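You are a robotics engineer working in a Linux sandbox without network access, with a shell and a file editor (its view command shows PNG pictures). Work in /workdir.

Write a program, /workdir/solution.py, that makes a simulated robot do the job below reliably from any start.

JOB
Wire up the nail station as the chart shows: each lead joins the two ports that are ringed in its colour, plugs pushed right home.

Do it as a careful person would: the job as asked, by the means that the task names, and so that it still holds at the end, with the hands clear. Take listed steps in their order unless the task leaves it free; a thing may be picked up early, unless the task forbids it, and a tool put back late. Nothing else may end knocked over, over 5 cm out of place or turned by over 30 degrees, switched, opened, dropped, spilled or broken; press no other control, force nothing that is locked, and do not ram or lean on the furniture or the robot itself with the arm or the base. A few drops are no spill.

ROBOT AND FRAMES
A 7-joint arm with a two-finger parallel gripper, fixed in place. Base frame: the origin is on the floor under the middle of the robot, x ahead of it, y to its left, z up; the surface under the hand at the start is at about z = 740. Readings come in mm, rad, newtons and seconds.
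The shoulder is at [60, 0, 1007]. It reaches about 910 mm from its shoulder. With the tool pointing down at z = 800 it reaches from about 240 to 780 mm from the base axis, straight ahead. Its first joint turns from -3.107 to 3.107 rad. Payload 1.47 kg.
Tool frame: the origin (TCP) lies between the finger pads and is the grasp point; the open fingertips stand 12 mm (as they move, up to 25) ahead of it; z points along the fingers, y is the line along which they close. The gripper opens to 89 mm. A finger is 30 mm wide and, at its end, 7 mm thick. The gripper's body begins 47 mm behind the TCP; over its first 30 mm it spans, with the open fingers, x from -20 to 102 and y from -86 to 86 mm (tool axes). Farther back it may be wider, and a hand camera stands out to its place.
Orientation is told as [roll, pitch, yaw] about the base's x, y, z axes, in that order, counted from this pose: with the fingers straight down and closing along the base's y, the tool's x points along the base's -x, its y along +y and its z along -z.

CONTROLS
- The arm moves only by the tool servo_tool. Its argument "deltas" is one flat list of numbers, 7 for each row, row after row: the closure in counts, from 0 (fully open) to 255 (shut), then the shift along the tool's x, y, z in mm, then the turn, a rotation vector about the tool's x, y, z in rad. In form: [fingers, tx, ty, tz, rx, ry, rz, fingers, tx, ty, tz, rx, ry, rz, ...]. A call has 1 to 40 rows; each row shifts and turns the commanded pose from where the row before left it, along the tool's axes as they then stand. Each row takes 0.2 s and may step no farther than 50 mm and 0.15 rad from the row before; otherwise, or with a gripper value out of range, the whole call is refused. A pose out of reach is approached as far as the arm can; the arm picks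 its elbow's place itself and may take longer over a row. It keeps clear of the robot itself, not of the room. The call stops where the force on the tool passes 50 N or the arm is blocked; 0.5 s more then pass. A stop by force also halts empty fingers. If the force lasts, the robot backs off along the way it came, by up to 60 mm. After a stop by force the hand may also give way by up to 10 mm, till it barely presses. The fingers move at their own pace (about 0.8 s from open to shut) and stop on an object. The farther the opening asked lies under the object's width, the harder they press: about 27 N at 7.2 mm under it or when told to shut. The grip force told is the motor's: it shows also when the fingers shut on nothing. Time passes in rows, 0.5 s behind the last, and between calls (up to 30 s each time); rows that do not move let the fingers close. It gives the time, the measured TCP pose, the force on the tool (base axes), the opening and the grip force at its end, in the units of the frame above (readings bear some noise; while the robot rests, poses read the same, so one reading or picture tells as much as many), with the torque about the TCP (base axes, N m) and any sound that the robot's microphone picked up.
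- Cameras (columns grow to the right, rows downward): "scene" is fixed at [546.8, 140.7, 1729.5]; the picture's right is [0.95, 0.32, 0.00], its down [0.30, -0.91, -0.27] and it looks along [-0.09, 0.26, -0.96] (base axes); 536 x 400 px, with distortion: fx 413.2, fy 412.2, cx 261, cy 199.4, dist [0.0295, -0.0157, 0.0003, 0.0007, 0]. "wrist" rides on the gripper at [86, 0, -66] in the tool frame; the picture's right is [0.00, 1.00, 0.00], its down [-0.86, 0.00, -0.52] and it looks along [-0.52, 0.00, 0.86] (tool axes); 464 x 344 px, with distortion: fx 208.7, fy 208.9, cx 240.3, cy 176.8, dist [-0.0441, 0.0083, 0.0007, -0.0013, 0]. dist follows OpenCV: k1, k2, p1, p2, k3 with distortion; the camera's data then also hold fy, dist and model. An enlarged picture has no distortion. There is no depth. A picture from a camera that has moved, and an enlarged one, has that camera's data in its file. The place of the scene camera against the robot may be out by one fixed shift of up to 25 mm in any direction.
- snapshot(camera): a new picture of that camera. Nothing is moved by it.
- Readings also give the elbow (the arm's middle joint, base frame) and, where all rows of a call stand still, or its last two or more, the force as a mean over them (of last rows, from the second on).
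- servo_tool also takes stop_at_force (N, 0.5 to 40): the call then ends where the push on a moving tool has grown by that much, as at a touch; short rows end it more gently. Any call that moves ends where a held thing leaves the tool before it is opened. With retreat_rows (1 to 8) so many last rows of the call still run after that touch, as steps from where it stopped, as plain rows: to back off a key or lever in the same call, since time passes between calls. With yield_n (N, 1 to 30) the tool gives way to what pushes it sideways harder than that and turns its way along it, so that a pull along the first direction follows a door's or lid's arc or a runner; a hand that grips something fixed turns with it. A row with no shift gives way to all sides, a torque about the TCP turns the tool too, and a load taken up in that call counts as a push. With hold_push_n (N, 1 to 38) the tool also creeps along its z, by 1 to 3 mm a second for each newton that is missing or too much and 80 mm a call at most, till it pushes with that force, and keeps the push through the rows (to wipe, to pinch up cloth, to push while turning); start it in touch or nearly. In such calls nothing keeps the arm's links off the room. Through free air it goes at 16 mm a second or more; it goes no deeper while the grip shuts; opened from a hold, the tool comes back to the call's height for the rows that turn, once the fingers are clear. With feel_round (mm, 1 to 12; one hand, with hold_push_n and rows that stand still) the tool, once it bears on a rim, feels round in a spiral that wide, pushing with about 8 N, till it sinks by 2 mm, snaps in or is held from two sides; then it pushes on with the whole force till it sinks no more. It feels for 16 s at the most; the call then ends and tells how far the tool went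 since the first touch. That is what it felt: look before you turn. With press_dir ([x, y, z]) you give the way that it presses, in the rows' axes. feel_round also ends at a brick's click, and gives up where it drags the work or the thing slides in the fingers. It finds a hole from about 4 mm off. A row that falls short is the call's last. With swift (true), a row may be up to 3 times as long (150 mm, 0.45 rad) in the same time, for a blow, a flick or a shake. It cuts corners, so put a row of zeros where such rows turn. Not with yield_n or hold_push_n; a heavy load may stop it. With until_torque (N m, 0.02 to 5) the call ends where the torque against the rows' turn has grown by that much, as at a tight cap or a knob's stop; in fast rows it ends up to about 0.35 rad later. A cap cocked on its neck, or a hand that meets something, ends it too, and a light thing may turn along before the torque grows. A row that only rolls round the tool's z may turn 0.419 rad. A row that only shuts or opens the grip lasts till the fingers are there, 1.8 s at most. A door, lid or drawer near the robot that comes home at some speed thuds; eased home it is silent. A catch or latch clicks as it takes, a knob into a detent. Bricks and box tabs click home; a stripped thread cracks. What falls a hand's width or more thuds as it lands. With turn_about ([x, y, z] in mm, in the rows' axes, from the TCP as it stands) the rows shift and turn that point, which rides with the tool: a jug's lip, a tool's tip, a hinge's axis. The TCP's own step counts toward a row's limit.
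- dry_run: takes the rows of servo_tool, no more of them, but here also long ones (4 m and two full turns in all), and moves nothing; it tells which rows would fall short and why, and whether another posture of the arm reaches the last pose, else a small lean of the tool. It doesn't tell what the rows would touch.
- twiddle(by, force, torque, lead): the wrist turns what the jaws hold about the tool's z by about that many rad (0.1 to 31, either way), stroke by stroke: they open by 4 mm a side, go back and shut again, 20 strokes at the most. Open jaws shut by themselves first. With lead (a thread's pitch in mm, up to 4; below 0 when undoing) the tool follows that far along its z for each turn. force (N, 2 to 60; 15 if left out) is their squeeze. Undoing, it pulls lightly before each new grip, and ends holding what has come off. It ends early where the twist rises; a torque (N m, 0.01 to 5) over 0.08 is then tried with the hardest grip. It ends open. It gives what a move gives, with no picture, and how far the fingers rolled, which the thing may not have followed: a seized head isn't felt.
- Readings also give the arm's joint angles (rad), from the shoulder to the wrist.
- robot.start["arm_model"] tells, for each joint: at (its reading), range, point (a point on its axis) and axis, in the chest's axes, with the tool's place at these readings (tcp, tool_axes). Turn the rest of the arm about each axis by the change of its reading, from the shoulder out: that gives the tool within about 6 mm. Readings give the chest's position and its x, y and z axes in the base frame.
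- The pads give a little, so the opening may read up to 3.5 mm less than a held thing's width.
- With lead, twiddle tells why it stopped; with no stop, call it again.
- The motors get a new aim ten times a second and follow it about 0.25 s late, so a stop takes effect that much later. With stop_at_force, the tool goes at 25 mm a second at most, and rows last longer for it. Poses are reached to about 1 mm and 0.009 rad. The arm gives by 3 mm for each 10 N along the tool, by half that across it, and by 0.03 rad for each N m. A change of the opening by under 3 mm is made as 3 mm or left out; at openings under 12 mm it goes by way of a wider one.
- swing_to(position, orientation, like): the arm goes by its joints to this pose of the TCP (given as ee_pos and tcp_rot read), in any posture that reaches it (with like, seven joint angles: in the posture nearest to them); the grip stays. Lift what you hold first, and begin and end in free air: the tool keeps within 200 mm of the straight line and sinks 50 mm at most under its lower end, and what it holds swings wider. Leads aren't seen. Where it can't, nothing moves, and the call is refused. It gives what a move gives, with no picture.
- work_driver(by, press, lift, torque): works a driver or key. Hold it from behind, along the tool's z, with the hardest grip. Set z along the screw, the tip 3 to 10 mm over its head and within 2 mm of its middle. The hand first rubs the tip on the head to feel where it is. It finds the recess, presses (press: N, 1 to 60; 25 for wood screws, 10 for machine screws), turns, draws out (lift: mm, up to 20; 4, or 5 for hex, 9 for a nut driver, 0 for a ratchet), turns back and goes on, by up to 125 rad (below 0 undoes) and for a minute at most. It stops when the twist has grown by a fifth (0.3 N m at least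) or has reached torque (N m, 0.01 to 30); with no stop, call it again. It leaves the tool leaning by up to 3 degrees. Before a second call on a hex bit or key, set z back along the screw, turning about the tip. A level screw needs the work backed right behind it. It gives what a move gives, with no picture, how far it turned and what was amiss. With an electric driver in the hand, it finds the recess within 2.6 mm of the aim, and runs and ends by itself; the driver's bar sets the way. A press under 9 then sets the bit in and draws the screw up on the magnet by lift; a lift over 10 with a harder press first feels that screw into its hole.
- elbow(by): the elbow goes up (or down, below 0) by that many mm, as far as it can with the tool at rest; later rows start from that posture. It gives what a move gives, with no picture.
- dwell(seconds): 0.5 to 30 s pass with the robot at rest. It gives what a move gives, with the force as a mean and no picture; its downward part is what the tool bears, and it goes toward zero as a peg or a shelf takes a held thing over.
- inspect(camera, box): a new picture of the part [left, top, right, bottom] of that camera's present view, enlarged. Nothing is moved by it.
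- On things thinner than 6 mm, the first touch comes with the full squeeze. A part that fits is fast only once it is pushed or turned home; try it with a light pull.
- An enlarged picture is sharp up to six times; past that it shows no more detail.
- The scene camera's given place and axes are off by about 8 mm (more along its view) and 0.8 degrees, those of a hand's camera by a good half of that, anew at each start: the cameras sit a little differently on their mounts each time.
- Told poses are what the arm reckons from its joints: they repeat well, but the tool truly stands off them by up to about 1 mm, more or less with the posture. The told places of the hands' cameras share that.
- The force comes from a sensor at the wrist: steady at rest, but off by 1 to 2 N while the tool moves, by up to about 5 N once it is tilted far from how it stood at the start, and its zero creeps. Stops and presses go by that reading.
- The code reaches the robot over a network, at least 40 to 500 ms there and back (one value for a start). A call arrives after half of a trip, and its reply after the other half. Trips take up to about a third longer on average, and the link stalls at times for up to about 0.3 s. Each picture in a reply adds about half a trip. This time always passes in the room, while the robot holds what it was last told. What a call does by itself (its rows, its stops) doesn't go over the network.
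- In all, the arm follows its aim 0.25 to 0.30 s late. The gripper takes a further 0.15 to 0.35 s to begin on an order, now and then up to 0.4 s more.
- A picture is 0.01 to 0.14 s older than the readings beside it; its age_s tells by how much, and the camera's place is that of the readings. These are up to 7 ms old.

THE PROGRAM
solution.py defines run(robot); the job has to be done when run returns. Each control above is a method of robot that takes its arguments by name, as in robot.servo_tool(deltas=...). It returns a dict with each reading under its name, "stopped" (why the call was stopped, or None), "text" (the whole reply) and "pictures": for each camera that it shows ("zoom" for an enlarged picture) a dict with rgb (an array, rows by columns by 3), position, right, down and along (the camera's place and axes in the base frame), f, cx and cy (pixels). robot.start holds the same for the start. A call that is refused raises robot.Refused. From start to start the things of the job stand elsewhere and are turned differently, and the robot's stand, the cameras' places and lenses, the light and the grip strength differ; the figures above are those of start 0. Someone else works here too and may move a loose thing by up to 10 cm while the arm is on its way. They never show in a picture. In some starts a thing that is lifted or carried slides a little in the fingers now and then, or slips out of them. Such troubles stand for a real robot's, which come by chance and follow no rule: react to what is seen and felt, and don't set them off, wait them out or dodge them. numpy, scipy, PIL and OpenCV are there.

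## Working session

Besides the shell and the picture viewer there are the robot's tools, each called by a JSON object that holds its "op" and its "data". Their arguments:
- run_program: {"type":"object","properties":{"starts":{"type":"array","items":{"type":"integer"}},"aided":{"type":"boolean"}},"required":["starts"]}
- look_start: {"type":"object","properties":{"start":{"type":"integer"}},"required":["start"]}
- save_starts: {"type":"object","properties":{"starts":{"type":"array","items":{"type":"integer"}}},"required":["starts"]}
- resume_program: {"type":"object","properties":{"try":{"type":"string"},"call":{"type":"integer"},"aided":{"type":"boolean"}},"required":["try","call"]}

Start 0 reads:
t: 0.0
ee_pos: [407.0, 219.7, 1062.3]
tcp_rot: [-0.002, -0.002, 0.002]
force: [0.0, 0.0, 0.0]
wrist_torque: [0.0, 0.0, 0.0]
width: 88.7
grasp_force: 0.0
joint angles: [0.951, -0.248, -0.337, 2.011, -0.086, 1.367, -2.503]
elbow: [60.0, -29.9, 1303.0]
chest position: [0.1, -0.0, 1007.0]
chest axes: [[1.0, -0.0002, 0.0], [0.0002, 1.0, 0.0], [0.0, 0.0, 1.0]]
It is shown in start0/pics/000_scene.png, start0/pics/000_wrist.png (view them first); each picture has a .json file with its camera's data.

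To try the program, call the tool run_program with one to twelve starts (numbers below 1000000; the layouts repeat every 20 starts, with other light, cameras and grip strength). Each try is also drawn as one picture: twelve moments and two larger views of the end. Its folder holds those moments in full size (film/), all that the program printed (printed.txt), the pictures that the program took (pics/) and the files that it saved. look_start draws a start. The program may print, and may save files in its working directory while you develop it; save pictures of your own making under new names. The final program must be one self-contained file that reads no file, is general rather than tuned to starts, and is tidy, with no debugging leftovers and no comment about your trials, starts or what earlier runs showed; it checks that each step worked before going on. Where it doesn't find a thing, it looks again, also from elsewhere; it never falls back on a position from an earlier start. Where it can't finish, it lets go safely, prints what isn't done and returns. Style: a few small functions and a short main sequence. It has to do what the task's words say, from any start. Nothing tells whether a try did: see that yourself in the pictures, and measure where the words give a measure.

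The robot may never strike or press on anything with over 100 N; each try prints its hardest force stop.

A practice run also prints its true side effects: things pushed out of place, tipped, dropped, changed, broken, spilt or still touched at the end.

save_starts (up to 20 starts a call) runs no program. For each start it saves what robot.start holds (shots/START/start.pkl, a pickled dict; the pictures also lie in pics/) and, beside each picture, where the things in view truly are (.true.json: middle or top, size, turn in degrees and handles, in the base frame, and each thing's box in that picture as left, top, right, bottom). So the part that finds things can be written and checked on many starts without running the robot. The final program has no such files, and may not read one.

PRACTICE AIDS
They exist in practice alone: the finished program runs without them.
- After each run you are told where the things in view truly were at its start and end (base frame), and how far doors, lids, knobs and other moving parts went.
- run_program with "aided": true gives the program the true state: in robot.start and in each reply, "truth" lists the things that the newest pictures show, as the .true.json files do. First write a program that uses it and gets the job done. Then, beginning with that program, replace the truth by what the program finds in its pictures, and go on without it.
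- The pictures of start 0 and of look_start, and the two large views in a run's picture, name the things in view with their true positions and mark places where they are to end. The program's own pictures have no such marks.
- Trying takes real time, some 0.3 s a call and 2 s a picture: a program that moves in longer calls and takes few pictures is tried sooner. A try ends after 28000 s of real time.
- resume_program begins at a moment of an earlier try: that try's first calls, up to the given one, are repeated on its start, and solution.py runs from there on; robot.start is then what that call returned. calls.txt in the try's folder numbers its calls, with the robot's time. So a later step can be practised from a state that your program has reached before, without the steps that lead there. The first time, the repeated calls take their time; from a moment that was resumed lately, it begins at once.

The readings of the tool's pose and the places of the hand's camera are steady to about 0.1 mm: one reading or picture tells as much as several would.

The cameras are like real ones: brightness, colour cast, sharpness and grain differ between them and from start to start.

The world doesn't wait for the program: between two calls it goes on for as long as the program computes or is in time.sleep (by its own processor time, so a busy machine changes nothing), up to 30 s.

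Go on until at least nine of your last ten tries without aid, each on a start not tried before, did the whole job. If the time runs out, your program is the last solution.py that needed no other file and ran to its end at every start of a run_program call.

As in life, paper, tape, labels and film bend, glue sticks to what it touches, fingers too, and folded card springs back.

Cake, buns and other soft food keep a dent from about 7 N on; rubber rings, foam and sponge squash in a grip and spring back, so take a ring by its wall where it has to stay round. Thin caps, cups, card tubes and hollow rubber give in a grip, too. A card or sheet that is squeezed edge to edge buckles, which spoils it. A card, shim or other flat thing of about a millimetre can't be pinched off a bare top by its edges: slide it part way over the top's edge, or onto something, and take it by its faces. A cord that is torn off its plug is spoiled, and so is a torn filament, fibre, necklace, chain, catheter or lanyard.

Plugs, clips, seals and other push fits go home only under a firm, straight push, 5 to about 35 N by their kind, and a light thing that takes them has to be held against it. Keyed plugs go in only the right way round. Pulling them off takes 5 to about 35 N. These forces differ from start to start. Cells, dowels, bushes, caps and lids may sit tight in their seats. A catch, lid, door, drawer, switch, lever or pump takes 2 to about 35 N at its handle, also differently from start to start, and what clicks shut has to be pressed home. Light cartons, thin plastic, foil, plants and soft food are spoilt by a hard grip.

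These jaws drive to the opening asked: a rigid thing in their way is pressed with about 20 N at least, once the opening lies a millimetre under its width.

```bash
cd /workdir; ls -laR . | head -50; cat start0/pics/*.json; nproc; python3 -c "import cv2, scipy, numpy; print(cv2.__version__, scipy.__version__, numpy.__version__)"
```

```text
.:
total 16
drwxr-xr-x  4 agent agent 4096 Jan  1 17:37 .
drwxr-xr-x 22 root  root  4096 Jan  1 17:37 ..
drwxr-xr-x  2 agent agent 4096 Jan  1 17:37 pics
drwxr-xr-x  3 agent agent 4096 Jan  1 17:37 start0

./pics:
total 8
drwxr-xr-x 2 agent agent 4096 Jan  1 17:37 .
drwxr-xr-x 4 agent agent 4096 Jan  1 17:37 ..

./start0:
total 12
drwxr-xr-x 3 agent agent 4096 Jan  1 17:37 .
drwxr-xr-x 4 agent agent 4096 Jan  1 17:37 ..
drwxr-xr-x 2 agent agent 4096 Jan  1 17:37 pics

./start0/pics:
total 556
drwxr-xr-x 2 agent agent   4096 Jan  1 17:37 .
drwxr-xr-x 3 agent agent   4096 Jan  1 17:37 ..
-rw-r--r-- 1 agent agent    272 Jan  1  1970 000_scene.json
-rw-r--r-- 1 agent agent 330903 Jan  1  1970 000_scene.png
-rw-r--r-- 1 agent agent    273 Jan  1  1970 000_wrist.json
-rw-r--r-- 1 agent agent 219078 Jan  1  1970 000_wrist.png
{"position": [546.8, 140.7, 1729.5], "right": [0.9487, 0.3161, 0.0], "down": [0.3042, -0.9132, -0.271], "along": [-0.0857, 0.2571, -0.9626], "f": 413.2, "cx": 261.0, "cy": 199.4, "fy": 412.2, "dist": [0.0295, -0.0157, 0.0003, 0.0007, 0], "model": "radial", "age_s": 0.096}{"position": [321.1, 220.0, 1127.9], "right": [-0.0018, 1.0, -0.0028], "down": [0.8546, 0.003, 0.5193], "along": [0.5193, -0.0015, -0.8546], "f": 208.7, "cx": 240.3, "cy": 176.8, "fy": 208.9, "dist": [-0.0441, 0.0083, 0.0007, -0.0013, 0], "model": "radial", "age_s": 0.049}2
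4.12.0 1.16.1 2.3.5
```

View /workdir/start0/pics/000_scene.png

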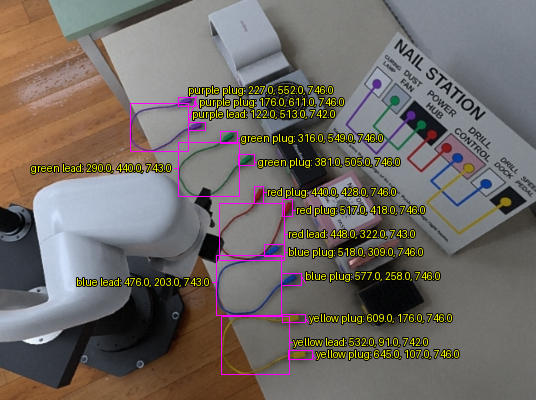

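View /workdir/start0/pics/000_wrist.png

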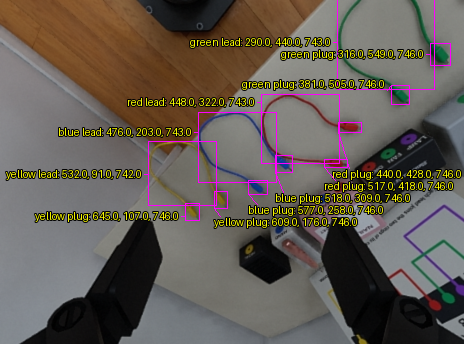

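{"op": "save_starts", "data": {"starts": [0,1,2,3,4,5,6,7,8,9,10,11,12,13,14,15,16,17,18,19]}}

```text
shots/0: start.pkl, pics/000_scene.true.json, pics/000_wrist.true.json
shots/1: start.pkl, pics/000_scene.true.json, pics/000_wrist.true.json
shots/2: start.pkl, pics/000_scene.true.json, pics/000_wrist.true.json
shots/3: start.pkl, pics/000_scene.true.json, pics/000_wrist.true.json
shots/4: start.pkl, pics/000_scene.true.json, pics/000_wrist.true.json
shots/5: start.pkl, pics/000_scene.true.json, pics/000_wrist.true.json
shots/6: start.pkl, pics/000_scene.true.json, pics/000_wrist.true.json
shots/7: start.pkl, pics/000_scene.true.json, pics/000_wrist.true.json
shots/8: start.pkl, pics/000_scene.true.json, pics/000_wrist.true.json
shots/9: start.pkl, pics/000_scene.true.json, pics/000_wrist.true.json
shots/10: start.pkl, pics/000_scene.true.json, pics/000_wrist.true.json
shots/11: start.pkl, pics/000_scene.true.json, pics/000_wrist.true.json
shots/12: start.pkl, pics/000_scene.true.json, pics/000_wrist.true.json
shots/13: start.pkl, pics/000_scene.true.json, pics/000_wrist.true.json
shots/14: start.pkl, pics/000_scene.true.json, pics/000_wrist.true.json
shots/15: start.pkl, pics/000_scene.true.json, pics/000_wrist.true.json
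shots/16: start.pkl, pics/000_scene.true.json, pics/000_wrist.true.json
shots/17: start.pkl, pics/000_scene.true.json, pics/000_wrist.true.json
shots/18: start.pkl, pics/000_scene.true.json, pics/000_wrist.true.json
shots/19: start.pkl, pics/000_scene.true.json, pics/000_wrist.true.json
```

```bash
cd /workdir; ls -R shots/0; cat shots/0/pics/000_scene.true.json; python3 -c "
import pickle
s=pickle.load(open('shots/0/start.pkl','rb'))
for k,v in s.items():
    if k=='pictures':
        for c,p in v.items(): print(c,{a:(b if a!='rgb' else b.shape) for a,b in p.items()})
    else: print(k,v)
"
```

```text
shots/0:
pics
start.pkl

shots/0/pics:
000_scene.json
000_scene.png
000_scene.true.json
000_wrist.json
000_wrist.png
000_wrist.true.json
{"time_s": 0.0, "things": [{"name": "purple lead", "centre": [122.0, 513.0, 742.0], "corners": [[60.0, 521.0, 742.0], [116.0, 450.0, 741.0], [210.0, 538.0, 746.0], [159.0, 597.0, 746.0]], "top_z": 747.0, "box": [130, 103, 188, 151]}, {"name": "purple plug", "centre": [176.0, 611.0, 746.0], "size": [13.0, 13.0, 48.0], "yaw": -49.0, "tilt": 90, "foot_top_z": [740.0, 753.0], "box": [178, 97, 195, 106]}, {"name": "purple plug", "centre": [227.0, 552.0, 746.0], "size": [13.0, 13.0, 48.0], "yaw": -49.0, "tilt": 90, "foot_top_z": [740.0, 753.0], "box": [188, 122, 205, 130]}, {"name": "green lead", "centre": [290.0, 440.0, 743.0], "corners": [[304.0, 531.0, 746.0], [228.0, 423.0, 742.0], [297.0, 377.0, 742.0], [369.0, 487.0, 746.0]], "top_z": 747.0, "box": [178, 142, 239, 196]}, {"name": "green plug", "centre": [316.0, 549.0, 746.0], "size": [13.0, 13.0, 48.0], "yaw": -34.0, "tilt": 90, "foot_top_z": [740.0, 753.0], "box": [220, 131, 237, 143]}, {"name": "green plug", "centre": [381.0, 505.0, 746.0], "size": [13.0, 13.0, 48.0], "yaw": -34.0, "tilt":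 90, "foot_top_z": [740.0, 753.0], "box": [238, 154, 254, 165]}, {"name": "red lead", "centre": [448.0, 322.0, 743.0], "corners": [[437.0, 406.0, 746.0], [397.0, 275.0, 742.0], [478.0, 275.0, 742.0], [514.0, 396.0, 746.0]], "top_z": 747.0, "box": [219, 203, 284, 260]}, {"name": "red plug", "centre": [440.0, 428.0, 746.0], "size": [13.0, 13.0, 48.0], "yaw": -8.0, "tilt": 90, "foot_top_z": [740.0, 753.0], "box": [254, 186, 263, 203]}, {"name": "red plug", "centre": [517.0, 418.0, 746.0], "size": [13.0, 13.0, 48.0], "yaw": -8.0, "tilt": 90, "foot_top_z": [740.0, 753.0], "box": [282, 199, 292, 216]}, {"name": "blue lead", "centre": [476.0, 203.0, 743.0], "corners": [[502.0, 291.0, 746.0], [416.0, 207.0, 742.0], [470.0, 140.0, 742.0], [561.0, 240.0, 746.0]], "top_z": 747.0, "box": [216, 255, 281, 315]}, {"name": "blue plug", "centre": [518.0, 309.0, 746.0], "size": [13.0, 13.0, 52.0], "yaw": -41.0, "tilt": 90, "foot_top_z": [740.0, 753.0], "box": [264, 244, 284, 256]}, {"name": "blue plug", "centre": [577.0, 258.0, 746.0], "size": [13.0, 13.0, 52.0], "yaw": -41.0, "tilt": 90, "foot_top_z": [740.0, 753.0], "box": [281, 273, 301, 285]}, {"name": "yellow lead", "centre": [532.0, 91.0, 742.0], "corners": [[474.0, 114.0, 742.0], [508.0, 33.0, 739.0], [624.0, 96.0, 746.0], [587.0, 165.0, 746.0]], "top_z": 747.0, "box": [221, 316, 289, 374]}, {"name": "yellow plug", "centre": [609.0, 176.0, 746.0], "size": [13.0, 13.0, 52.0], "yaw": -62.0, "tilt": 90, "foot_top_z": [740.0, 753.0], "box": [282, 314, 305, 322]}, {"name": "yellow plug", "centre": [645.0, 107.0, 746.0], "size": [13.0, 13.0, 52.0], "yaw": -62.0, "tilt": 90, "foot_top_z": [740.0, 753.0], "box": [288, 350, 312, 359]}]}stopped None
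text t: 0.0
ee_pos: [407.0, 219.7, 1062.3]
tcp_rot: [-0.002, -0.002, 0.002]
force: [0.0, 0.0, 0.0]
wrist_torque: [0.0, 0.0, 0.0]
width: 88.7
grasp_force: 0.0
joint angles: [0.951, -0.248, -0.337, 2.011, -0.086, 1.367, -2.503]
elbow: [60.0, -29.9, 1303.0]
chest position: [0.1, -0.0, 1007.0]
chest axes: [[1.0, -0.0002, 0.0], [0.0002, 1.0, 0.0], [0.0, 0.0, 1.0]]
t 0.0
ee_pos [407.0, 219.7, 1062.3]
tcp_rot [-0.002, -0.002, 0.002]
force [0.0, 0.0, 0.0]
wrist_torque [0.0, 0.0, 0.0]
width 88.7
grasp_force 0.0
joint angles [0.951, -0.248, -0.337, 2.011, -0.086, 1.367, -2.503]
elbow [60.0, -29.9, 1303.0]
chest position [0.1, -0.0, 1007.0]
chest axes [[1.0, -0.0002, 0.0], [0.0002, 1.0, 0.0], [0.0, 0.0, 1.0]]
scene {'position': array([ 546.8,  140.7, 1729.5]), 'right': array([0.9487, 0.3161, 0.    ]), 'down': array([ 0.3042, -0.9132, -0.271 ]), 'along': array([-0.0857,  0.2571, -0.9626]), 'f': 413.2, 'cx': 261.0, 'cy': 199.4, 'fy': 412.2, 'dist': array([ 0.0295, -0.0157,  0.0003,  0.0007,  0.    ]), 'model': 'radial', 'age_s': 0.096, 'rgb': (400, 536, 3)}
wrist {'position': array([ 321.1,  220. , 1127.9]), 'right': array([-0.0018,  1.    , -0.0028]), 'down': array([0.8546, 0.003 , 0.5193]), 'along': array([ 0.5193, -0.0015, -0.8546]), 'f': 208.7, 'cx': 240.3, 'cy': 176.8, 'fy': 208.9, 'dist': array([-0.0441,  0.0083,  0.0007, -0.0013,  0.    ]), 'model': 'radial', 'age_s': 0.049, 'rgb': (344, 464, 3)}
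arm_model {'at': [0.95103, -0.24801, -0.33755, 2.01114, -0.08535, 1.36589, -2.50228], 'range': [[-3.05433, 3.05433], [-2.02458, 2.05949], [-3.05433, 3.05433], [-0.05236, 3.15905], [-3.05433, 3.05433], [-1.65806, 3.10669], [-3.05433, 3.05433]], 'point': [[60.0, 0.0, 0.0], [60.0, 0.0, 0.0], [18.2, -58.6, 284.0], [60.3, -29.6, 296.2], [345.7, 174.9, 302.1], [345.7, 174.9, 302.1], [406.7, 220.2, 205.1]], 'axis': [[0.0, 0.0, 1.0], [-0.814, 0.5808, 0.0], [-0.1426, -0.1998, 0.9694], [-0.5816, 0.8094, 0.0813], [0.7853, 0.5847, -0.2036], [-0.5976, 0.8018, -0.0022], [0.0013, -0.0018, -1.0]], 'slides': [False, False, False, False, False, False, False], 'tcp': [406.9, 219.9, 55.3], 'tool_axes': [[-1.0, -0.0012, -0.0013], [-0.0012, 1.0, -0.0018], [0.0013, -0.0018, -1.0]]}
```

```bash
cd /workdir; mkdir -p v; python3 -c "
import pickle,cv2,numpy as np
for g in range(4):
    ims=[]
    for i in range(g*6,min(20,g*6+6)):
        s=pickle.load(open(f'shots/{i}/start.pkl','rb'))
        im=s['pictures']['scene']['rgb'][:,:,::-1].copy()
        cv2.putText(im,str(i),(5,20),0,0.7,(255,255,255),2)
        ims.append(im)
        print(i,im.shape,s['ee_pos'],s['tcp_rot'],s['pictures']['scene']['position'],s['pictures']['scene']['along'],s['pictures']['scene']['f'],s['pictures']['wrist']['f'],s['pictures']['wrist']['rgb'].shape)
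    while len(ims)<6: ims.append(ims[0]*0)
    cv2.imwrite(f'v/sc{g}.png',np.vstack([np.hstack(ims[:3]),np.hstack(ims[3:])]))
"
```

```text
0 (400, 536, 3) [407.0, 219.7, 1062.3] [-0.002, -0.002, 0.002] [ 546.8  140.7 1729.5] [-0.0857  0.2571 -0.9626] 413.2 208.7 (344, 464, 3)
1 (400, 536, 3) [423.1, 288.3, 1077.5] [0.0, -0.002, 0.0] [ 506.3 -432.2 1449.1] [-0.1083  0.7273 -0.6778] 403.3 208.7 (344, 464, 3)
2 (400, 536, 3) [415.9, 202.9, 1068.7] [-0.002, 0.0, 0.0] [ 138.   404.1 1731.5] [ 0.2731 -0.1325 -0.9528] 410.0 208.7 (344, 464, 3)
3 (400, 536, 3) [282.2, 368.8, 1058.8] [0.0, 0.0, 0.0] [ 458.6  127.5 1777.6] [-0.0886  0.1841 -0.9789] 379.3 208.7 (344, 464, 3)
4 (400, 536, 3) [61.2, 374.4, 1070.8] [0.0, 0.0, 0.0] [ 212.1   35.9 2085.5] [ 0.2028  0.2474 -0.9474] 533.9 208.7 (344, 464, 3)
5 (400, 536, 3) [441.9, 136.0, 1006.9] [0.0, 0.002, -0.002] [ 167.7  452.  1762.6] [ 0.1287  0.0072 -0.9917] 367.2 208.7 (344, 464, 3)
6 (400, 536, 3) [437.6, 192.6, 1055.8] [-0.004, 0.0, 0.005] [ 420.2  285.5 1795.3] [ 0.0053  0.1043 -0.9945] 353.0 208.7 (344, 464, 3)
7 (400, 536, 3) [155.1, 509.4, 1064.4] [0.0, 0.0, 0.0] [ 312.1  219.1 1762.2] [ 0.0566  0.0857 -0.9947] 393.5 208.7 (344, 464, 3)
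8 (400, 536, 3) [34.0, 372.0, 1094.9] [0.0, 0.0, 0.0] [ 296.5  401.6 1793.4] [ 0.179  -0.0316 -0.9833] 425.9 208.7 (344, 464, 3)
9 (400, 536, 3) [56.8, 472.7, 1014.3] [0.0, 0.0, 0.0] [ 415.   153.2 1746.1] [-0.0362  0.161  -0.9863] 408.2 208.7 (344, 464, 3)
10 (400, 536, 3) [-8.0, 392.3, 1065.1] [0.0, 0.0, 0.0] [ 206.3  336.2 1792.6] [ 0.1293  0.1939 -0.9725] 382.9 208.7 (344, 464, 3)
11 (400, 536, 3) [390.3, 29.8, 1051.0] [-0.002, 0.001, 0.0] [ 425.5 -537.2 1096.3] [-0.0551  0.9692 -0.24  ] 510.7 208.7 (344, 464, 3)
12 (400, 536, 3) [83.2, 430.6, 1084.9] [0.0, 0.0, 0.0] [ 257.1  207.2 1792.4] [ 0.1979  0.2118 -0.9571] 425.2 208.7 (344, 464, 3)
13 (400, 536, 3) [440.3, 302.4, 1022.0] [-0.002, 0.0, 0.0] [ 184.2  167.7 2116.3] [ 0.1382  0.1833 -0.9733] 533.9 208.7 (344, 464, 3)
14 (400, 536, 3) [420.7, 195.7, 1007.5] [0.0, 0.0, 0.0] [  68.4  292.1 1793.6] [ 0.1795  0.1003 -0.9786] 400.5 208.7 (344, 464, 3)
15 (400, 536, 3) [253.4, 454.3, 1037.5] [-0.002, 0.0, -0.003] [ 533.3  152.6 1757.2] [-0.0594  0.2388 -0.9692] 462.5 208.7 (344, 464, 3)
16 (400, 536, 3) [366.6, 16.3, 1110.1] [0.002, 0.0, 0.0] [ 201.5  172.8 1741.3] [ 0.2295  0.2135 -0.9496] 412.5 208.7 (344, 464, 3)
17 (400, 536, 3) [391.8, 4.3, 1046.4] [-0.002, 0.0, -0.004] [ 220.7  322.3 1785.4] [ 0.1473  0.0327 -0.9885] 320.9 208.7 (344, 464, 3)
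18 (400, 536, 3) [203.7, 359.7, 1023.3] [0.0, 0.0, 0.0] [  82.5  482.3 1730.7] [ 0.3003 -0.0173 -0.9537] 336.9 208.7 (344, 464, 3)
19 (400, 536, 3) [453.0, -92.9, 1029.1] [0.0, 0.0, 0.0] [ 442.2  144.8 1752.8] [ 0.0091  0.2073 -0.9782] 404.5 208.7 (344, 464, 3)
```

View /workdir/v/sc0.png

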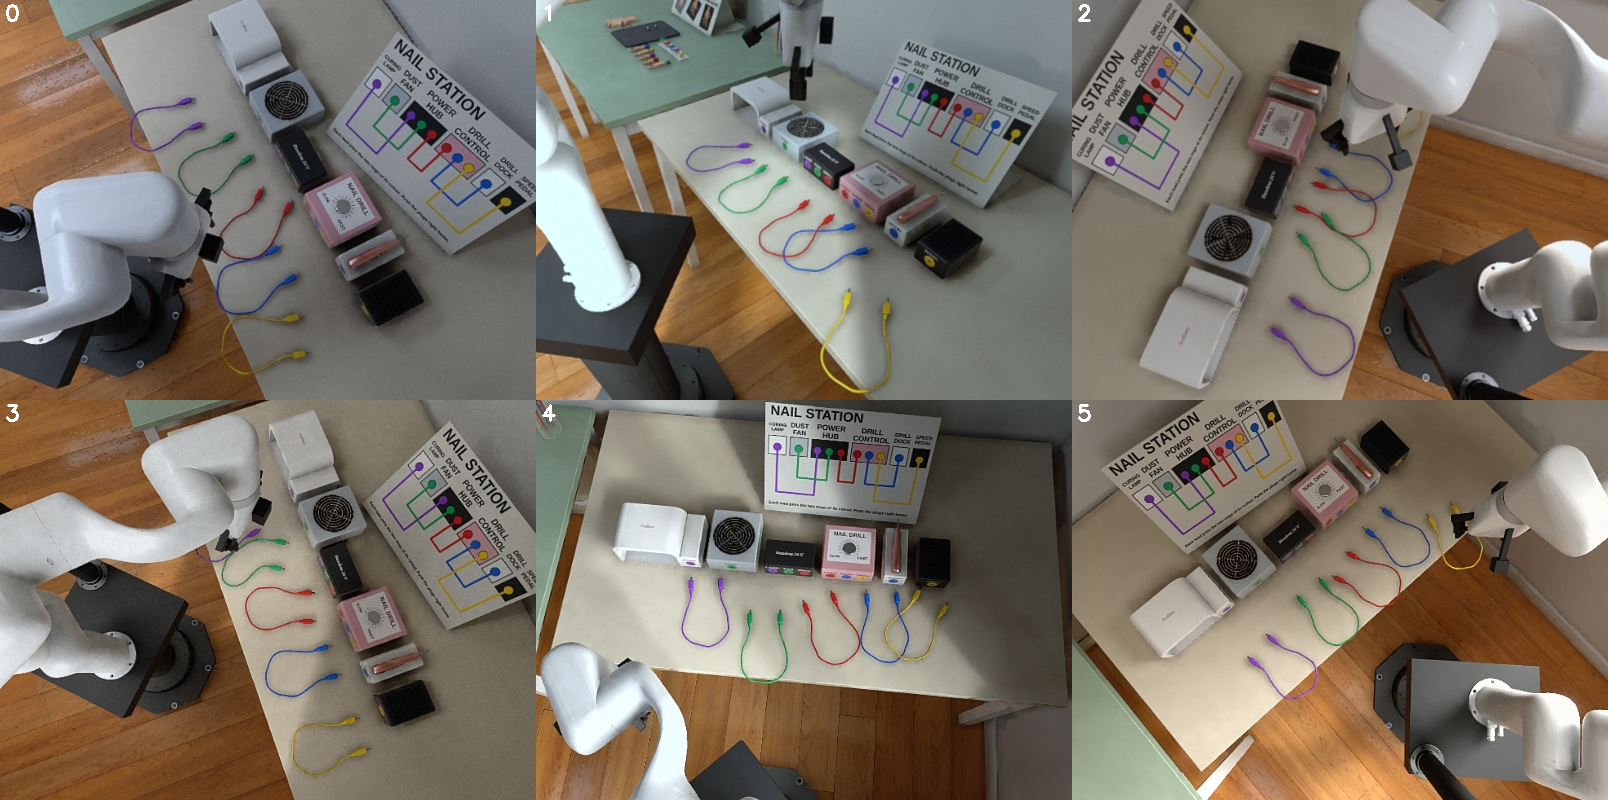

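View /workdir/v/sc1.png

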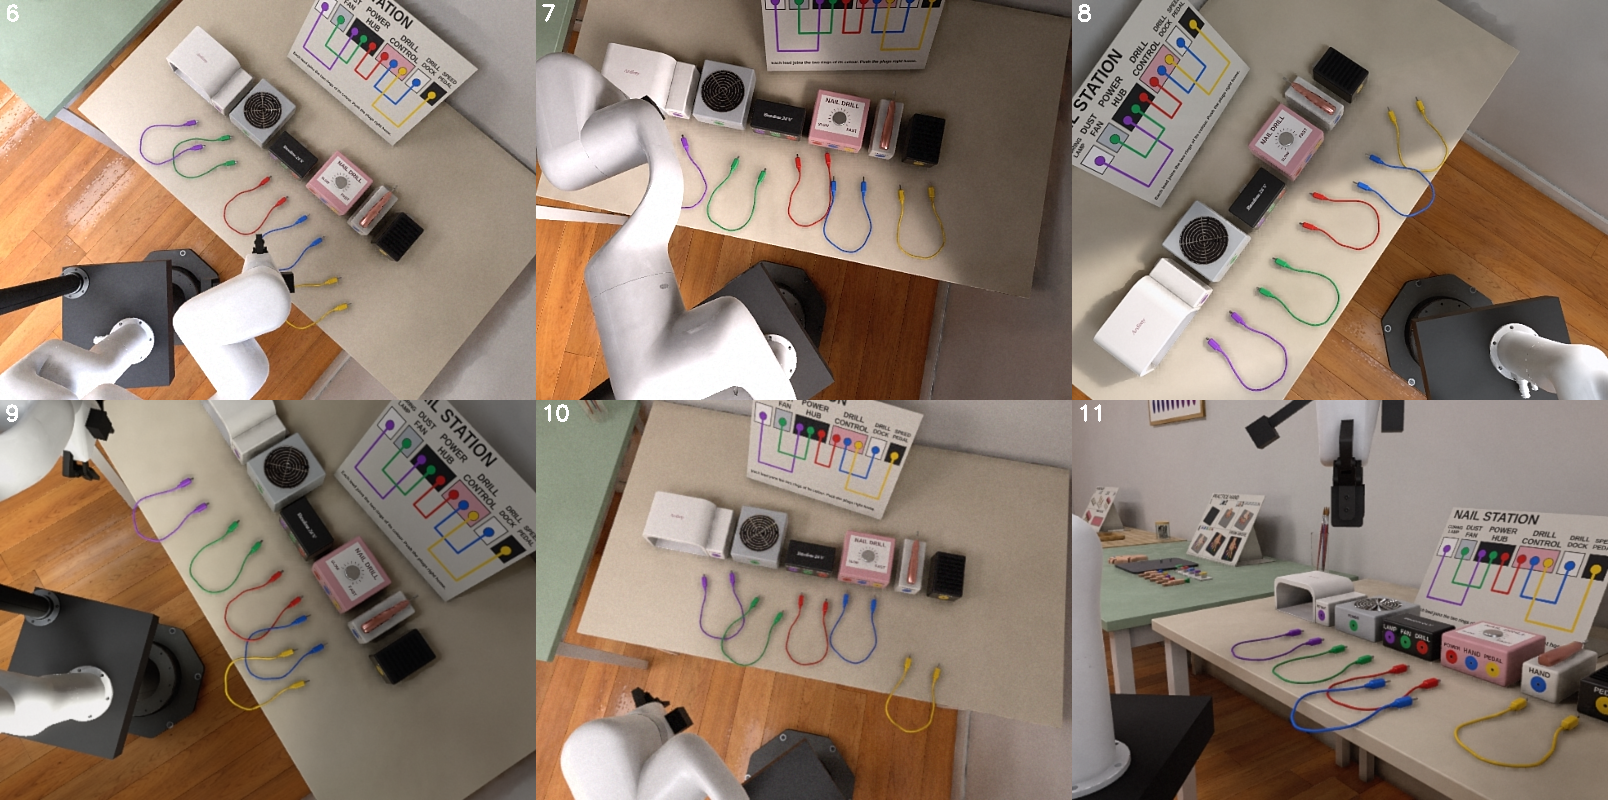

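View /workdir/v/sc2.png

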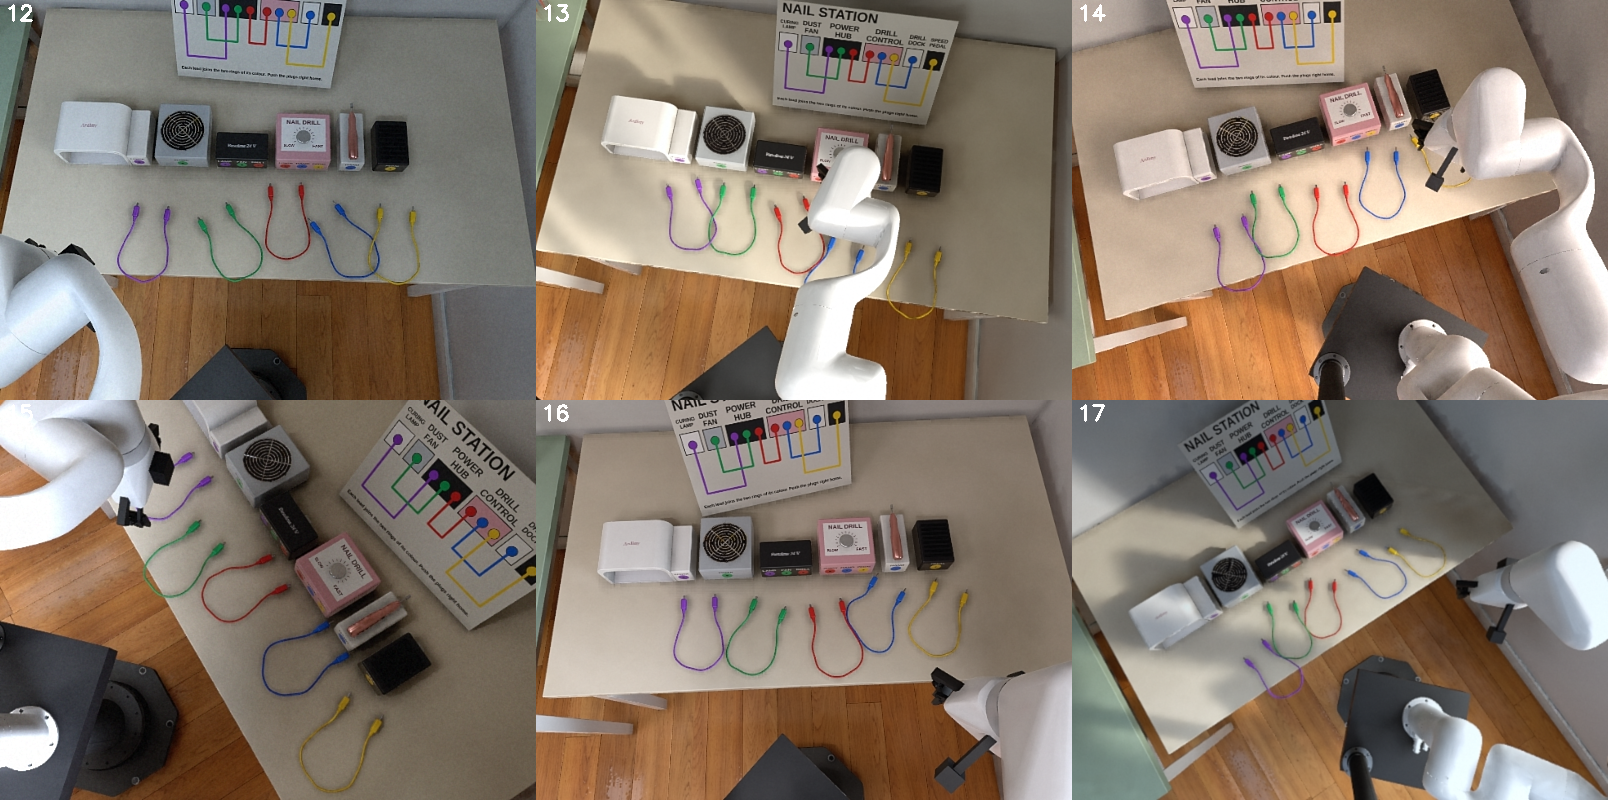

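View /workdir/v/sc3.png

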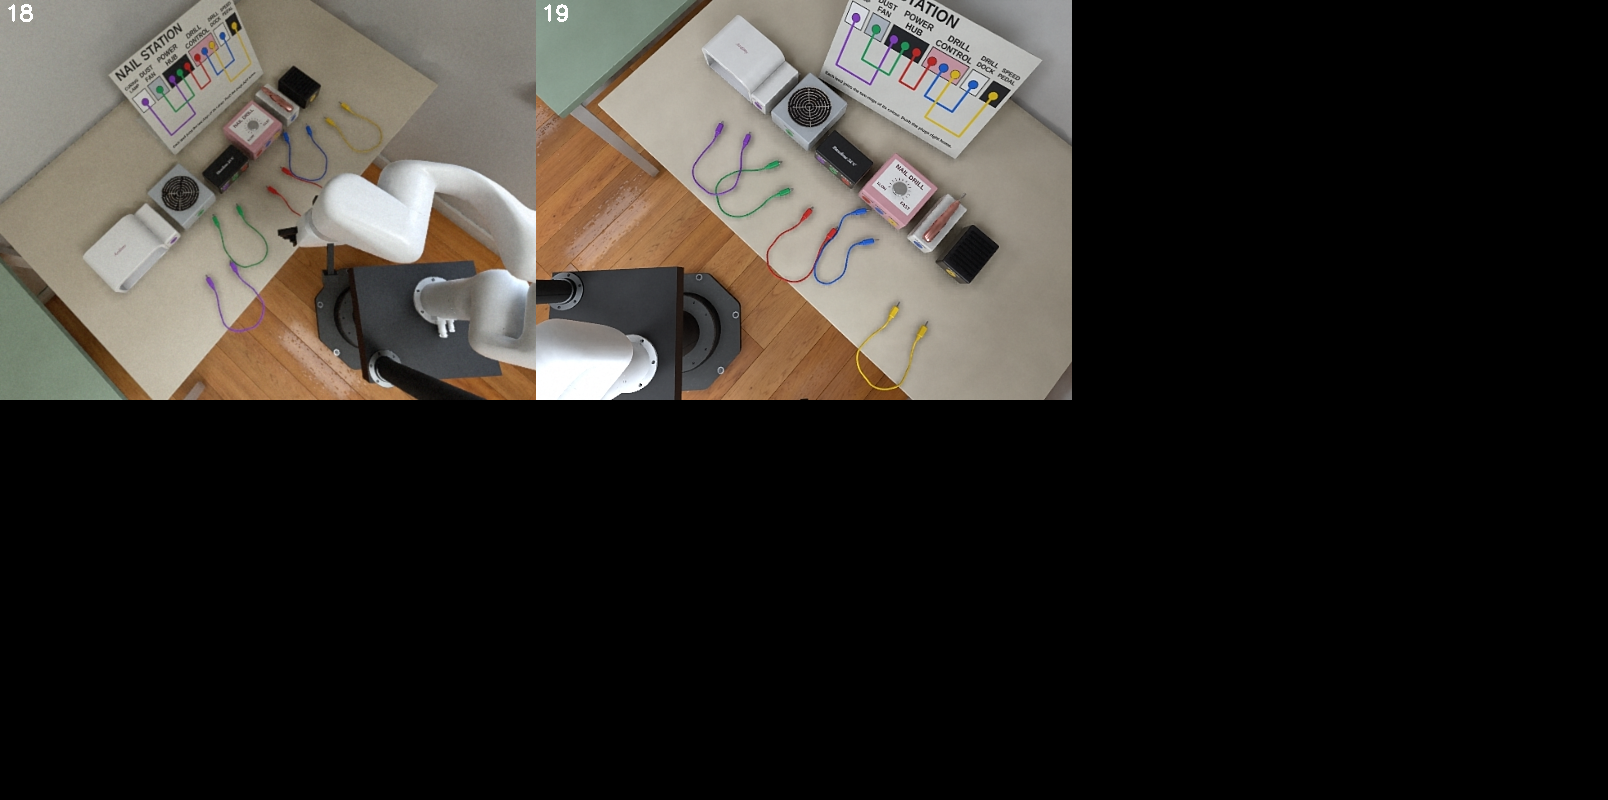

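```bash
cd /workdir; python3 -c "
import json
names=set()
for i in range(20):
    t=json.load(open(f'shots/{i}/pics/000_scene.true.json'))['things']
    t2=json.load(open(f'shots/{i}/pics/000_wrist.true.json'))['things']
    for x in t+t2: names.add(x['name'])
    print(i,' '.join(f\"{x['name'][0]}{[int(v) for v in x['centre']]}y{int(x['yaw'])}\".replace(' ','') for x in t if 'plug' in x['name']))
print(names)
for i in range(20):
    t=json.load(open(f'shots/{i}/pics/000_scene.true.json'))['things']
    print(i,[(x['name'][0],x['size'],x['tilt']) for x in t if 'plug' in x['name']][::2])
"
```

```text
0 p[176,611,746]y-49 p[227,552,746]y-49 g[316,549,746]y-34 g[381,505,746]y-34 r[440,428,746]y-8 r[517,418,746]y-8 b[518,309,746]y-41 b[577,258,746]y-41 y[609,176,746]y-62 y[645,107,746]y-62
1 p[221,521,746]y-72 p[244,447,746]y-72 g[294,418,746]y-32 g[360,376,746]y-32 r[429,291,746]y-33 r[494,248,747]y-34 b[547,231,746]y-65 b[578,160,746]y-67 y[551,32,746]y-9 y[628,21,746]y-9
2 p[200,512,746]y-59 p[240,445,746]y-59 g[369,372,746]y-75 g[388,297,746]y-79 r[438,343,746]y-47 r[476,278,747]y-45 b[504,252,746]y-54 b[561,199,746]y-55 y[664,68,746]y-76 y[683,-7,746]y-76
3 p[188,516,746]y-33 p[253,473,746]y-33 g[333,479,746]y-75 g[354,404,746]y-74 r[459,374,746]y-64 r[493,304,746]y-64 b[560,256,746]y-49 b[612,198,746]y-49 y[696,116,746]y-47 y[749,59,746]y-47
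4 p[303,613,746]y-37 p[366,566,746]y-37 g[367,442,746]y-40 g[427,392,746]y-40 r[497,370,746]y-19 r[571,345,746]y-19 b[637,289,746]y-38 b[698,242,747]y-38 y[745,215,746]y-73 y[769,141,746]y-72
5 p[129,644,746]y-35 p[193,599,746]y-35 g[303,527,746]y-48 g[356,470,746]y-48 r[371,426,746]y-24 r[442,394,746]y-24 b[512,348,746]y-36 b[575,303,746]y-36 y[555,174,746]y-58 y[596,108,746]y-58
6 p[253,622,746]y-78 p[269,546,747]y-80 g[353,570,746]y-81 g[364,493,746]y-82 r[465,434,746]y-55 r[510,370,746]y-55 b[569,315,746]y-60 b[607,247,746]y-60 y[643,133,746]y-74 y[665,58,746]y-74
7 p[94,610,746]y-15 p[170,590,746]y-15 g[251,470,746]y-58 g[292,404,746]y-58 r[390,381,746]y-25 r[461,348,746]y-25 b[434,280,746]y-35 b[499,236,746]y-35 y[568,165,746]y-28 y[637,129,746]y-28
8 p[197,687,746]y-50 p[247,627,746]y-50 g[292,554,746]y-37 g[354,507,746]y-37 r[430,428,746]y-28 r[499,391,746]y-28 b[506,280,746]y-34 b[570,237,747]y-39 y[674,172,746]y-78 y[689,96,746]y-78
9 p[155,559,746]y-45 p[210,504,746]y-45 g[300,473,746]y-29 g[368,435,746]y-29 r[433,374,746]y-39 r[492,323,746]y-40 b[516,284,747]y-51 b[570,226,746]y-48 y[502,198,746]y-57 y[544,133,746]y-57
10 p[164,721,746]y-26 p[234,686,746]y-26 g[249,593,747]y-67 g[280,520,746]y-67 r[357,526,746]y-40 r[403,473,746]y-43 b[464,461,746]y-45 b[519,405,746]y-44 y[498,226,746]y-54 y[544,163,746]y-54
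11 p[250,544,746]y-49 p[301,485,746]y-49 g[353,440,746]y-46 g[407,384,746]y-46 r[470,341,746]y-52 r[518,279,746]y-52 b[430,272,747]y-58 b[470,204,746]y-58 y[644,210,746]y-45 y[699,155,746]y-45
12 p[214,602,746]y-50 p[264,543,746]y-50 g[311,463,746]y-14 g[387,444,746]y-14 r[493,409,746]y-41 r[552,357,746]y-41 b[510,269,746]y-8 b[588,259,746]y-8 y[654,182,747]y-51 y[706,121,746]y-52
13 p[161,642,746]y-22 p[233,613,746]y-22 g[275,561,747]y-45 g[334,509,746]y-43 r[354,427,746]y-19 r[428,402,746]y-19 b[420,282,746]y-61 b[458,214,746]y-61 y[569,156,746]y-55 y[614,92,746]y-55
14 p[52,596,746]y-44 p[112,547,747]y-41 g[175,559,746]y-47 g[227,503,746]y-45 r[270,420,746]y-55 r[315,356,746]y-55 b[427,350,746]y-61 b[465,282,746]y-61 y[526,255,746]y-26 y[596,220,746]y-26
15 p[202,694,746]y-40 p[262,644,746]y-40 g[267,527,746]y-31 g[334,487,746]y-31 r[445,489,746]y-51 r[495,429,746]y-51 b[603,369,746]y-46 b[657,313,746]y-46 y[678,221,746]y-22 y[750,192,746]y-22
16 p[219,610,746]y-44 p[275,556,746]y-44 g[337,480,746]y-68 g[367,408,746]y-68 r[420,357,746]y-35 r[484,312,746]y-35 b[589,299,746]y-79 b[604,222,746]y-79 y[680,178,746]y-71 y[706,104,746]y-71
17 p[112,555,746]y-30 p[179,517,746]y-36 g[292,533,746]y-59 g[312,452,747]y-61 r[393,422,746]y-76 r[405,346,746]y-80 b[458,301,746]y-17 b[533,278,746]y-17 y[559,187,746]y-19 y[633,161,746]y-19
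18 p[145,627,746]y-62 p[182,558,746]y-61 g[321,607,746]y-68 g[350,534,746]y-68 r[410,432,746]y-38 r[470,384,746]y-42 b[592,375,746]y-76 b[611,299,746]y-76 y[638,229,746]y-47 y[691,171,746]y-47
19 p[268,568,746]y-25 p[340,535,747]y-23 g[407,464,746]y-71 g[433,390,746]y-71 r[487,332,746]y-42 r[545,280,746]y-42 b[624,333,746]y-81 b[636,256,746]y-81 y[683,88,746]y-37 y[745,41,746]y-37
{'yellow lead', 'green plug', 'green lead', 'blue plug', 'purple lead', 'blue lead', 'red lead', 'purple plug', 'red plug', 'yellow plug'}
0 [('p', [13.0, 13.0, 48.0], 90), ('g', [13.0, 13.0, 48.0], 90), ('r', [13.0, 13.0, 48.0], 90), ('b', [13.0, 13.0, 52.0], 90), ('y', [13.0, 13.0, 52.0], 90)]
1 [('p', [13.0, 13.0, 48.0], 90), ('g', [13.0, 13.0, 48.0], 90), ('r', [13.0, 13.0, 48.0], 90), ('b', [13.0, 13.0, 52.0], 90), ('y', [13.0, 13.0, 52.0], 90)]
2 [('p', [13.0, 13.0, 48.0], 90), ('g', [13.0, 13.0, 48.0], 90), ('r', [13.0, 13.0, 48.0], 90), ('b', [13.0, 13.0, 52.0], 90), ('y', [13.0, 13.0, 52.0], 90)]
3 [('p', [13.0, 13.0, 48.0], 90), ('g', [13.0, 13.0, 48.0], 90), ('r', [13.0, 13.0, 48.0], 90), ('b', [13.0, 13.0, 52.0], 90), ('y', [13.0, 13.0, 52.0], 90)]
4 [('p', [13.0, 13.0, 48.0], 90), ('g', [13.0, 13.0, 48.0], 90), ('r', [13.0, 13.0, 48.0], 90), ('b', [13.0, 13.0, 52.0], 90), ('y', [13.0, 13.0, 52.0], 90)]
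5 [('p', [13.0, 13.0, 48.0], 90), ('g', [13.0, 13.0, 48.0], 90), ('r', [13.0, 13.0, 48.0], 90), ('b', [13.0, 13.0, 52.0], 90), ('y', [13.0, 13.0, 52.0], 90)]
6 [('p', [13.0, 13.0, 48.0], 90), ('g', [13.0, 13.0, 48.0], 90), ('r', [13.0, 13.0, 48.0], 90), ('b', [13.0, 13.0, 52.0], 90), ('y', [13.0, 13.0, 52.0], 90)]
7 [('p', [13.0, 13.0, 48.0], 90), ('g', [13.0, 13.0, 48.0], 90), ('r', [13.0, 13.0, 48.0], 90), ('b', [13.0, 13.0, 52.0], 90), ('y', [13.0, 13.0, 52.0], 90)]
8 [('p', [13.0, 13.0, 48.0], 90), ('g', [13.0, 13.0, 48.0], 90), ('r', [13.0, 13.0, 48.0], 90), ('b', [13.0, 13.0, 52.0], 90), ('y', [13.0, 13.0, 52.0], 90)]
9 [('p', [13.0, 13.0, 48.0], 90), ('g', [13.0, 13.0, 48.0], 90), ('r', [13.0, 13.0, 48.0], 90), ('b', [13.0, 13.0, 52.0], 88), ('y', [13.0, 13.0, 52.0], 90)]
10 [('p', [13.0, 13.0, 48.0], 90), ('g', [13.0, 13.0, 48.0], 89), ('r', [13.0, 13.0, 48.0], 90), ('b', [13.0, 13.0, 52.0], 90), ('y', [13.0, 13.0, 52.0], 90)]
11 [('p', [13.0, 13.0, 48.0], 90), ('g', [13.0, 13.0, 48.0], 90), ('r', [13.0, 13.0, 48.0], 90), ('b', [13.0, 13.0, 52.0], 89), ('y', [13.0, 13.0, 52.0], 90)]
12 [('p', [13.0, 13.0, 48.0], 90), ('g', [13.0, 13.0, 48.0], 90), ('r', [13.0, 13.0, 48.0], 90), ('b', [13.0, 13.0, 52.0], 90), ('y', [13.0, 13.0, 52.0], 88)]
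13 [('p', [13.0, 13.0, 48.0], 90), ('g', [13.0, 13.0, 48.0], 88), ('r', [13.0, 13.0, 48.0], 90), ('b', [13.0, 13.0, 52.0], 90), ('y', [13.0, 13.0, 52.0], 90)]
14 [('p', [13.0, 13.0, 48.0], 90), ('g', [13.0, 13.0, 48.0], 90), ('r', [13.0, 13.0, 48.0], 90), ('b', [13.0, 13.0, 52.0], 90), ('y', [13.0, 13.0, 52.0], 90)]
15 [('p', [13.0, 13.0, 48.0], 90), ('g', [13.0, 13.0, 48.0], 90), ('r', [13.0, 13.0, 48.0], 90), ('b', [13.0, 13.0, 52.0], 90), ('y', [13.0, 13.0, 52.0], 90)]
16 [('p', [13.0, 13.0, 48.0], 90), ('g', [13.0, 13.0, 48.0], 90), ('r', [13.0, 13.0, 48.0], 90), ('b', [13.0, 13.0, 52.0], 90), ('y', [13.0, 13.0, 52.0], 90)]
17 [('p', [13.0, 13.0, 48.0], 90), ('g', [13.0, 13.0, 48.0], 90), ('r', [13.0, 13.0, 48.0], 90), ('b', [13.0, 13.0, 52.0], 90), ('y', [13.0, 13.0, 52.0], 90)]
18 [('p', [13.0, 13.0, 48.0], 90), ('g', [13.0, 13.0, 48.0], 90), ('r', [13.0, 13.0, 48.0], 90), ('b', [13.0, 13.0, 52.0], 90), ('y', [13.0, 13.0, 52.0], 90)]
19 [('p', [13.0, 13.0, 48.0], 90), ('g', [13.0, 13.0, 48.0], 90), ('r', [13.0, 13.0, 48.0], 90), ('b', [13.0, 13.0, 52.0], 90), ('y', [13.0, 13.0, 52.0], 90)]
```

```bash
cd /workdir; python3 -c "
import pickle,cv2,numpy as np
s=pickle.load(open(f'shots/11/start.pkl','rb'))
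im=s['pictures']['scene']['rgb'][:,:,::-1].copy()
cv2.imwrite('v/a.png',cv2.resize(im[150:380,130:],None,fx=3.5,fy=3.5,interpolation=cv2.INTER_CUBIC))
"
```

```text
(no output)
```

View /workdir/v/a.png

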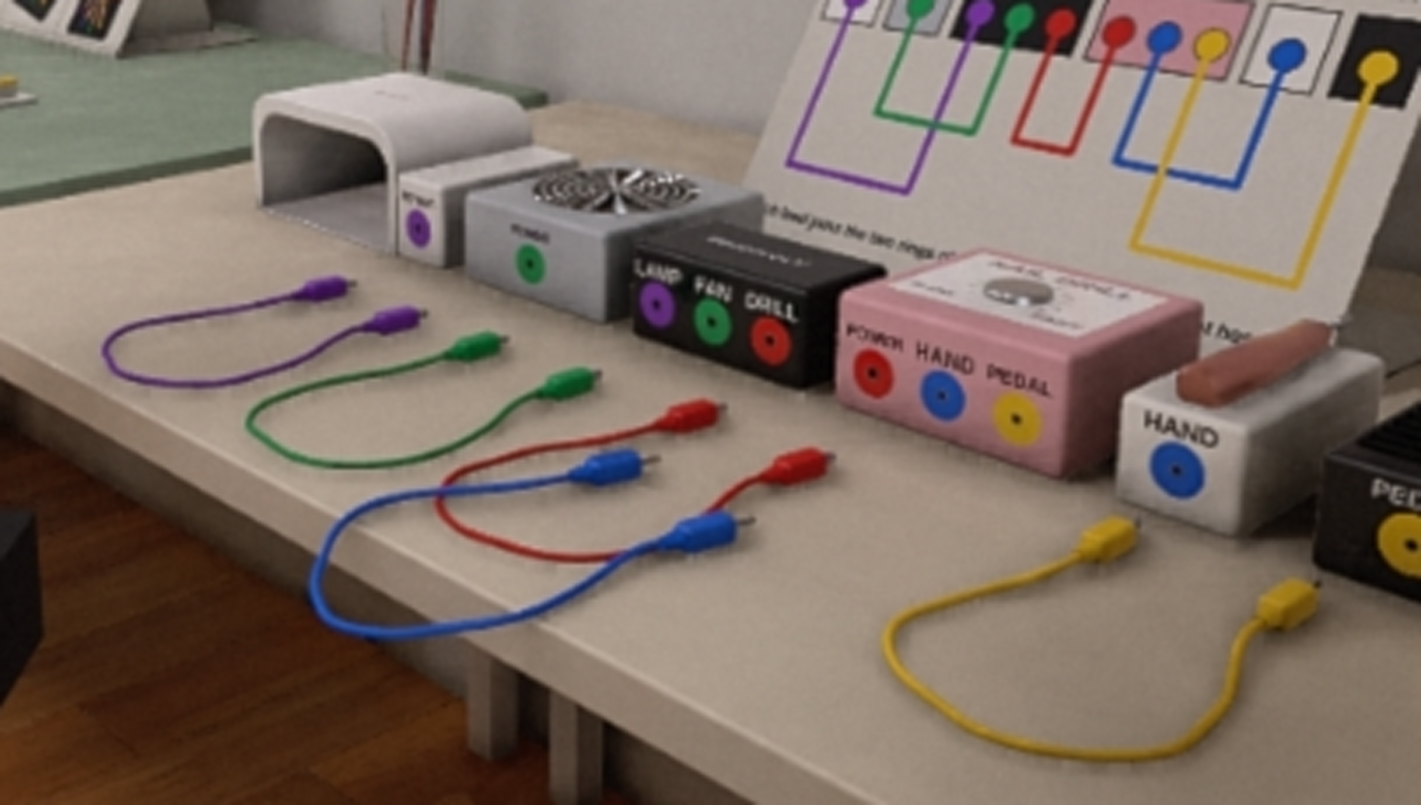

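```bash
cd /workdir; mkdir -p dev; cat > dev/base.py <<'EOF'
import pickle, time
import numpy as np, cv2
from scipy.spatial.transform import Rotation as Rot
R0=np.diag([-1.,1,-1])
def rot_of(r): return Rot.from_euler('xyz',r['tcp_rot']).as_matrix()@R0
def down(yaw,tilt=0.): return Rot.from_euler('ZY',[yaw,-tilt]).as_matrix()@R0
class Arm:
    def __init__(s,robot):
        s.robot=robot; s.r=robot.start; s.grip=0; s.n=0
    @property
    def p(s): return np.array(s.r['ee_pos'])
    @property
    def R(s): return rot_of(s.r)
    def rows(s,p,R,step=40,turn=0.14,p0=None,Ra=None):
        p0=s.p if p0 is None else p0; Ra=s.R if Ra is None else Ra
        rv=Rot.from_matrix(Ra.T@R).as_rotvec()
        n=max(1,int(np.ceil(max(np.linalg.norm(p-p0)/step,np.linalg.norm(rv)/turn))))
        out=[]
        for i in range(n):
            Ri=Ra@Rot.from_rotvec(rv*i/n).as_matrix()
            out+=[s.grip,*(Ri.T@(p-p0)/n),*(rv/n)]
        return [float(v) for v in out]
    def call(s,rows,**k):
        t=time.time()
        s.r=s.robot.servo_tool(deltas=rows,**k)
        print('--',k,'%.1fs'%(time.time()-t),list(s.r['pictures'].keys()) if 'pictures' in s.r else None); print(s.r['text'].replace('\n',' | '))
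        return s.r
    def move(s,p,R=None,step=40,**k):
        R=s.R if R is None else R
        print('>> goal',np.round(p,1))
        return s.call(s.rows(np.array(p,float),R,step),**k)
    def still(s,n=1,**k): return s.call([s.grip,0,0,0,0,0,0]*n,**k)
    def save(s,r,name):
        pickle.dump({k:v for k,v in r.items()},open(name+'.pkl','wb'))
EOF
cat dev/base.py > solution.py; cat >> solution.py <<'EOF'
def run(robot):
    a=Arm(robot)
    print(robot.start.keys(), robot.start.get('truth'))
    yaw=np.radians(45)
    f=np.array([np.cos(yaw),np.sin(yaw),0])
    a.move([440,400,900],down(yaw))
    a.save(robot.snapshot(camera='wrist'),'w1')
    a.move([480,440,830],down(yaw,0.3))
    r=robot.snapshot(camera='wrist'); a.save(r,'w2'); print(r['text'],r.keys())
    r=robot.inspect(camera='wrist',box=[160,100,320,220]); a.save(r,'z2'); print(r['text'],r.keys(),{k:(v if k!='rgb' else v.shape) for k,v in r['pictures']['zoom'].items()})
    a.move([440,428,800],down(np.radians(82)))
    a.save(robot.snapshot(camera='wrist'),'w3')
    a.save(robot.inspect(camera='wrist',box=[180,100,300,220]),'z3')
    a.still(2)
    a.call([0,1,0,0,0,0,0]); a.call([0,0,0.3,0,0,0,0]);a.call([0,0,0.3,0,0,0,0]);a.call([0,0,0.3,0,0,0,0])
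    for g in (100,150,180,200,220,255):
        a.grip=g; a.still(1)
    a.save(robot.snapshot(camera='wrist'),'w4')
    a.save(robot.inspect(camera='scene',box=[260,100,400,260]),'z4')
EOF
```

```text
(no output)
```

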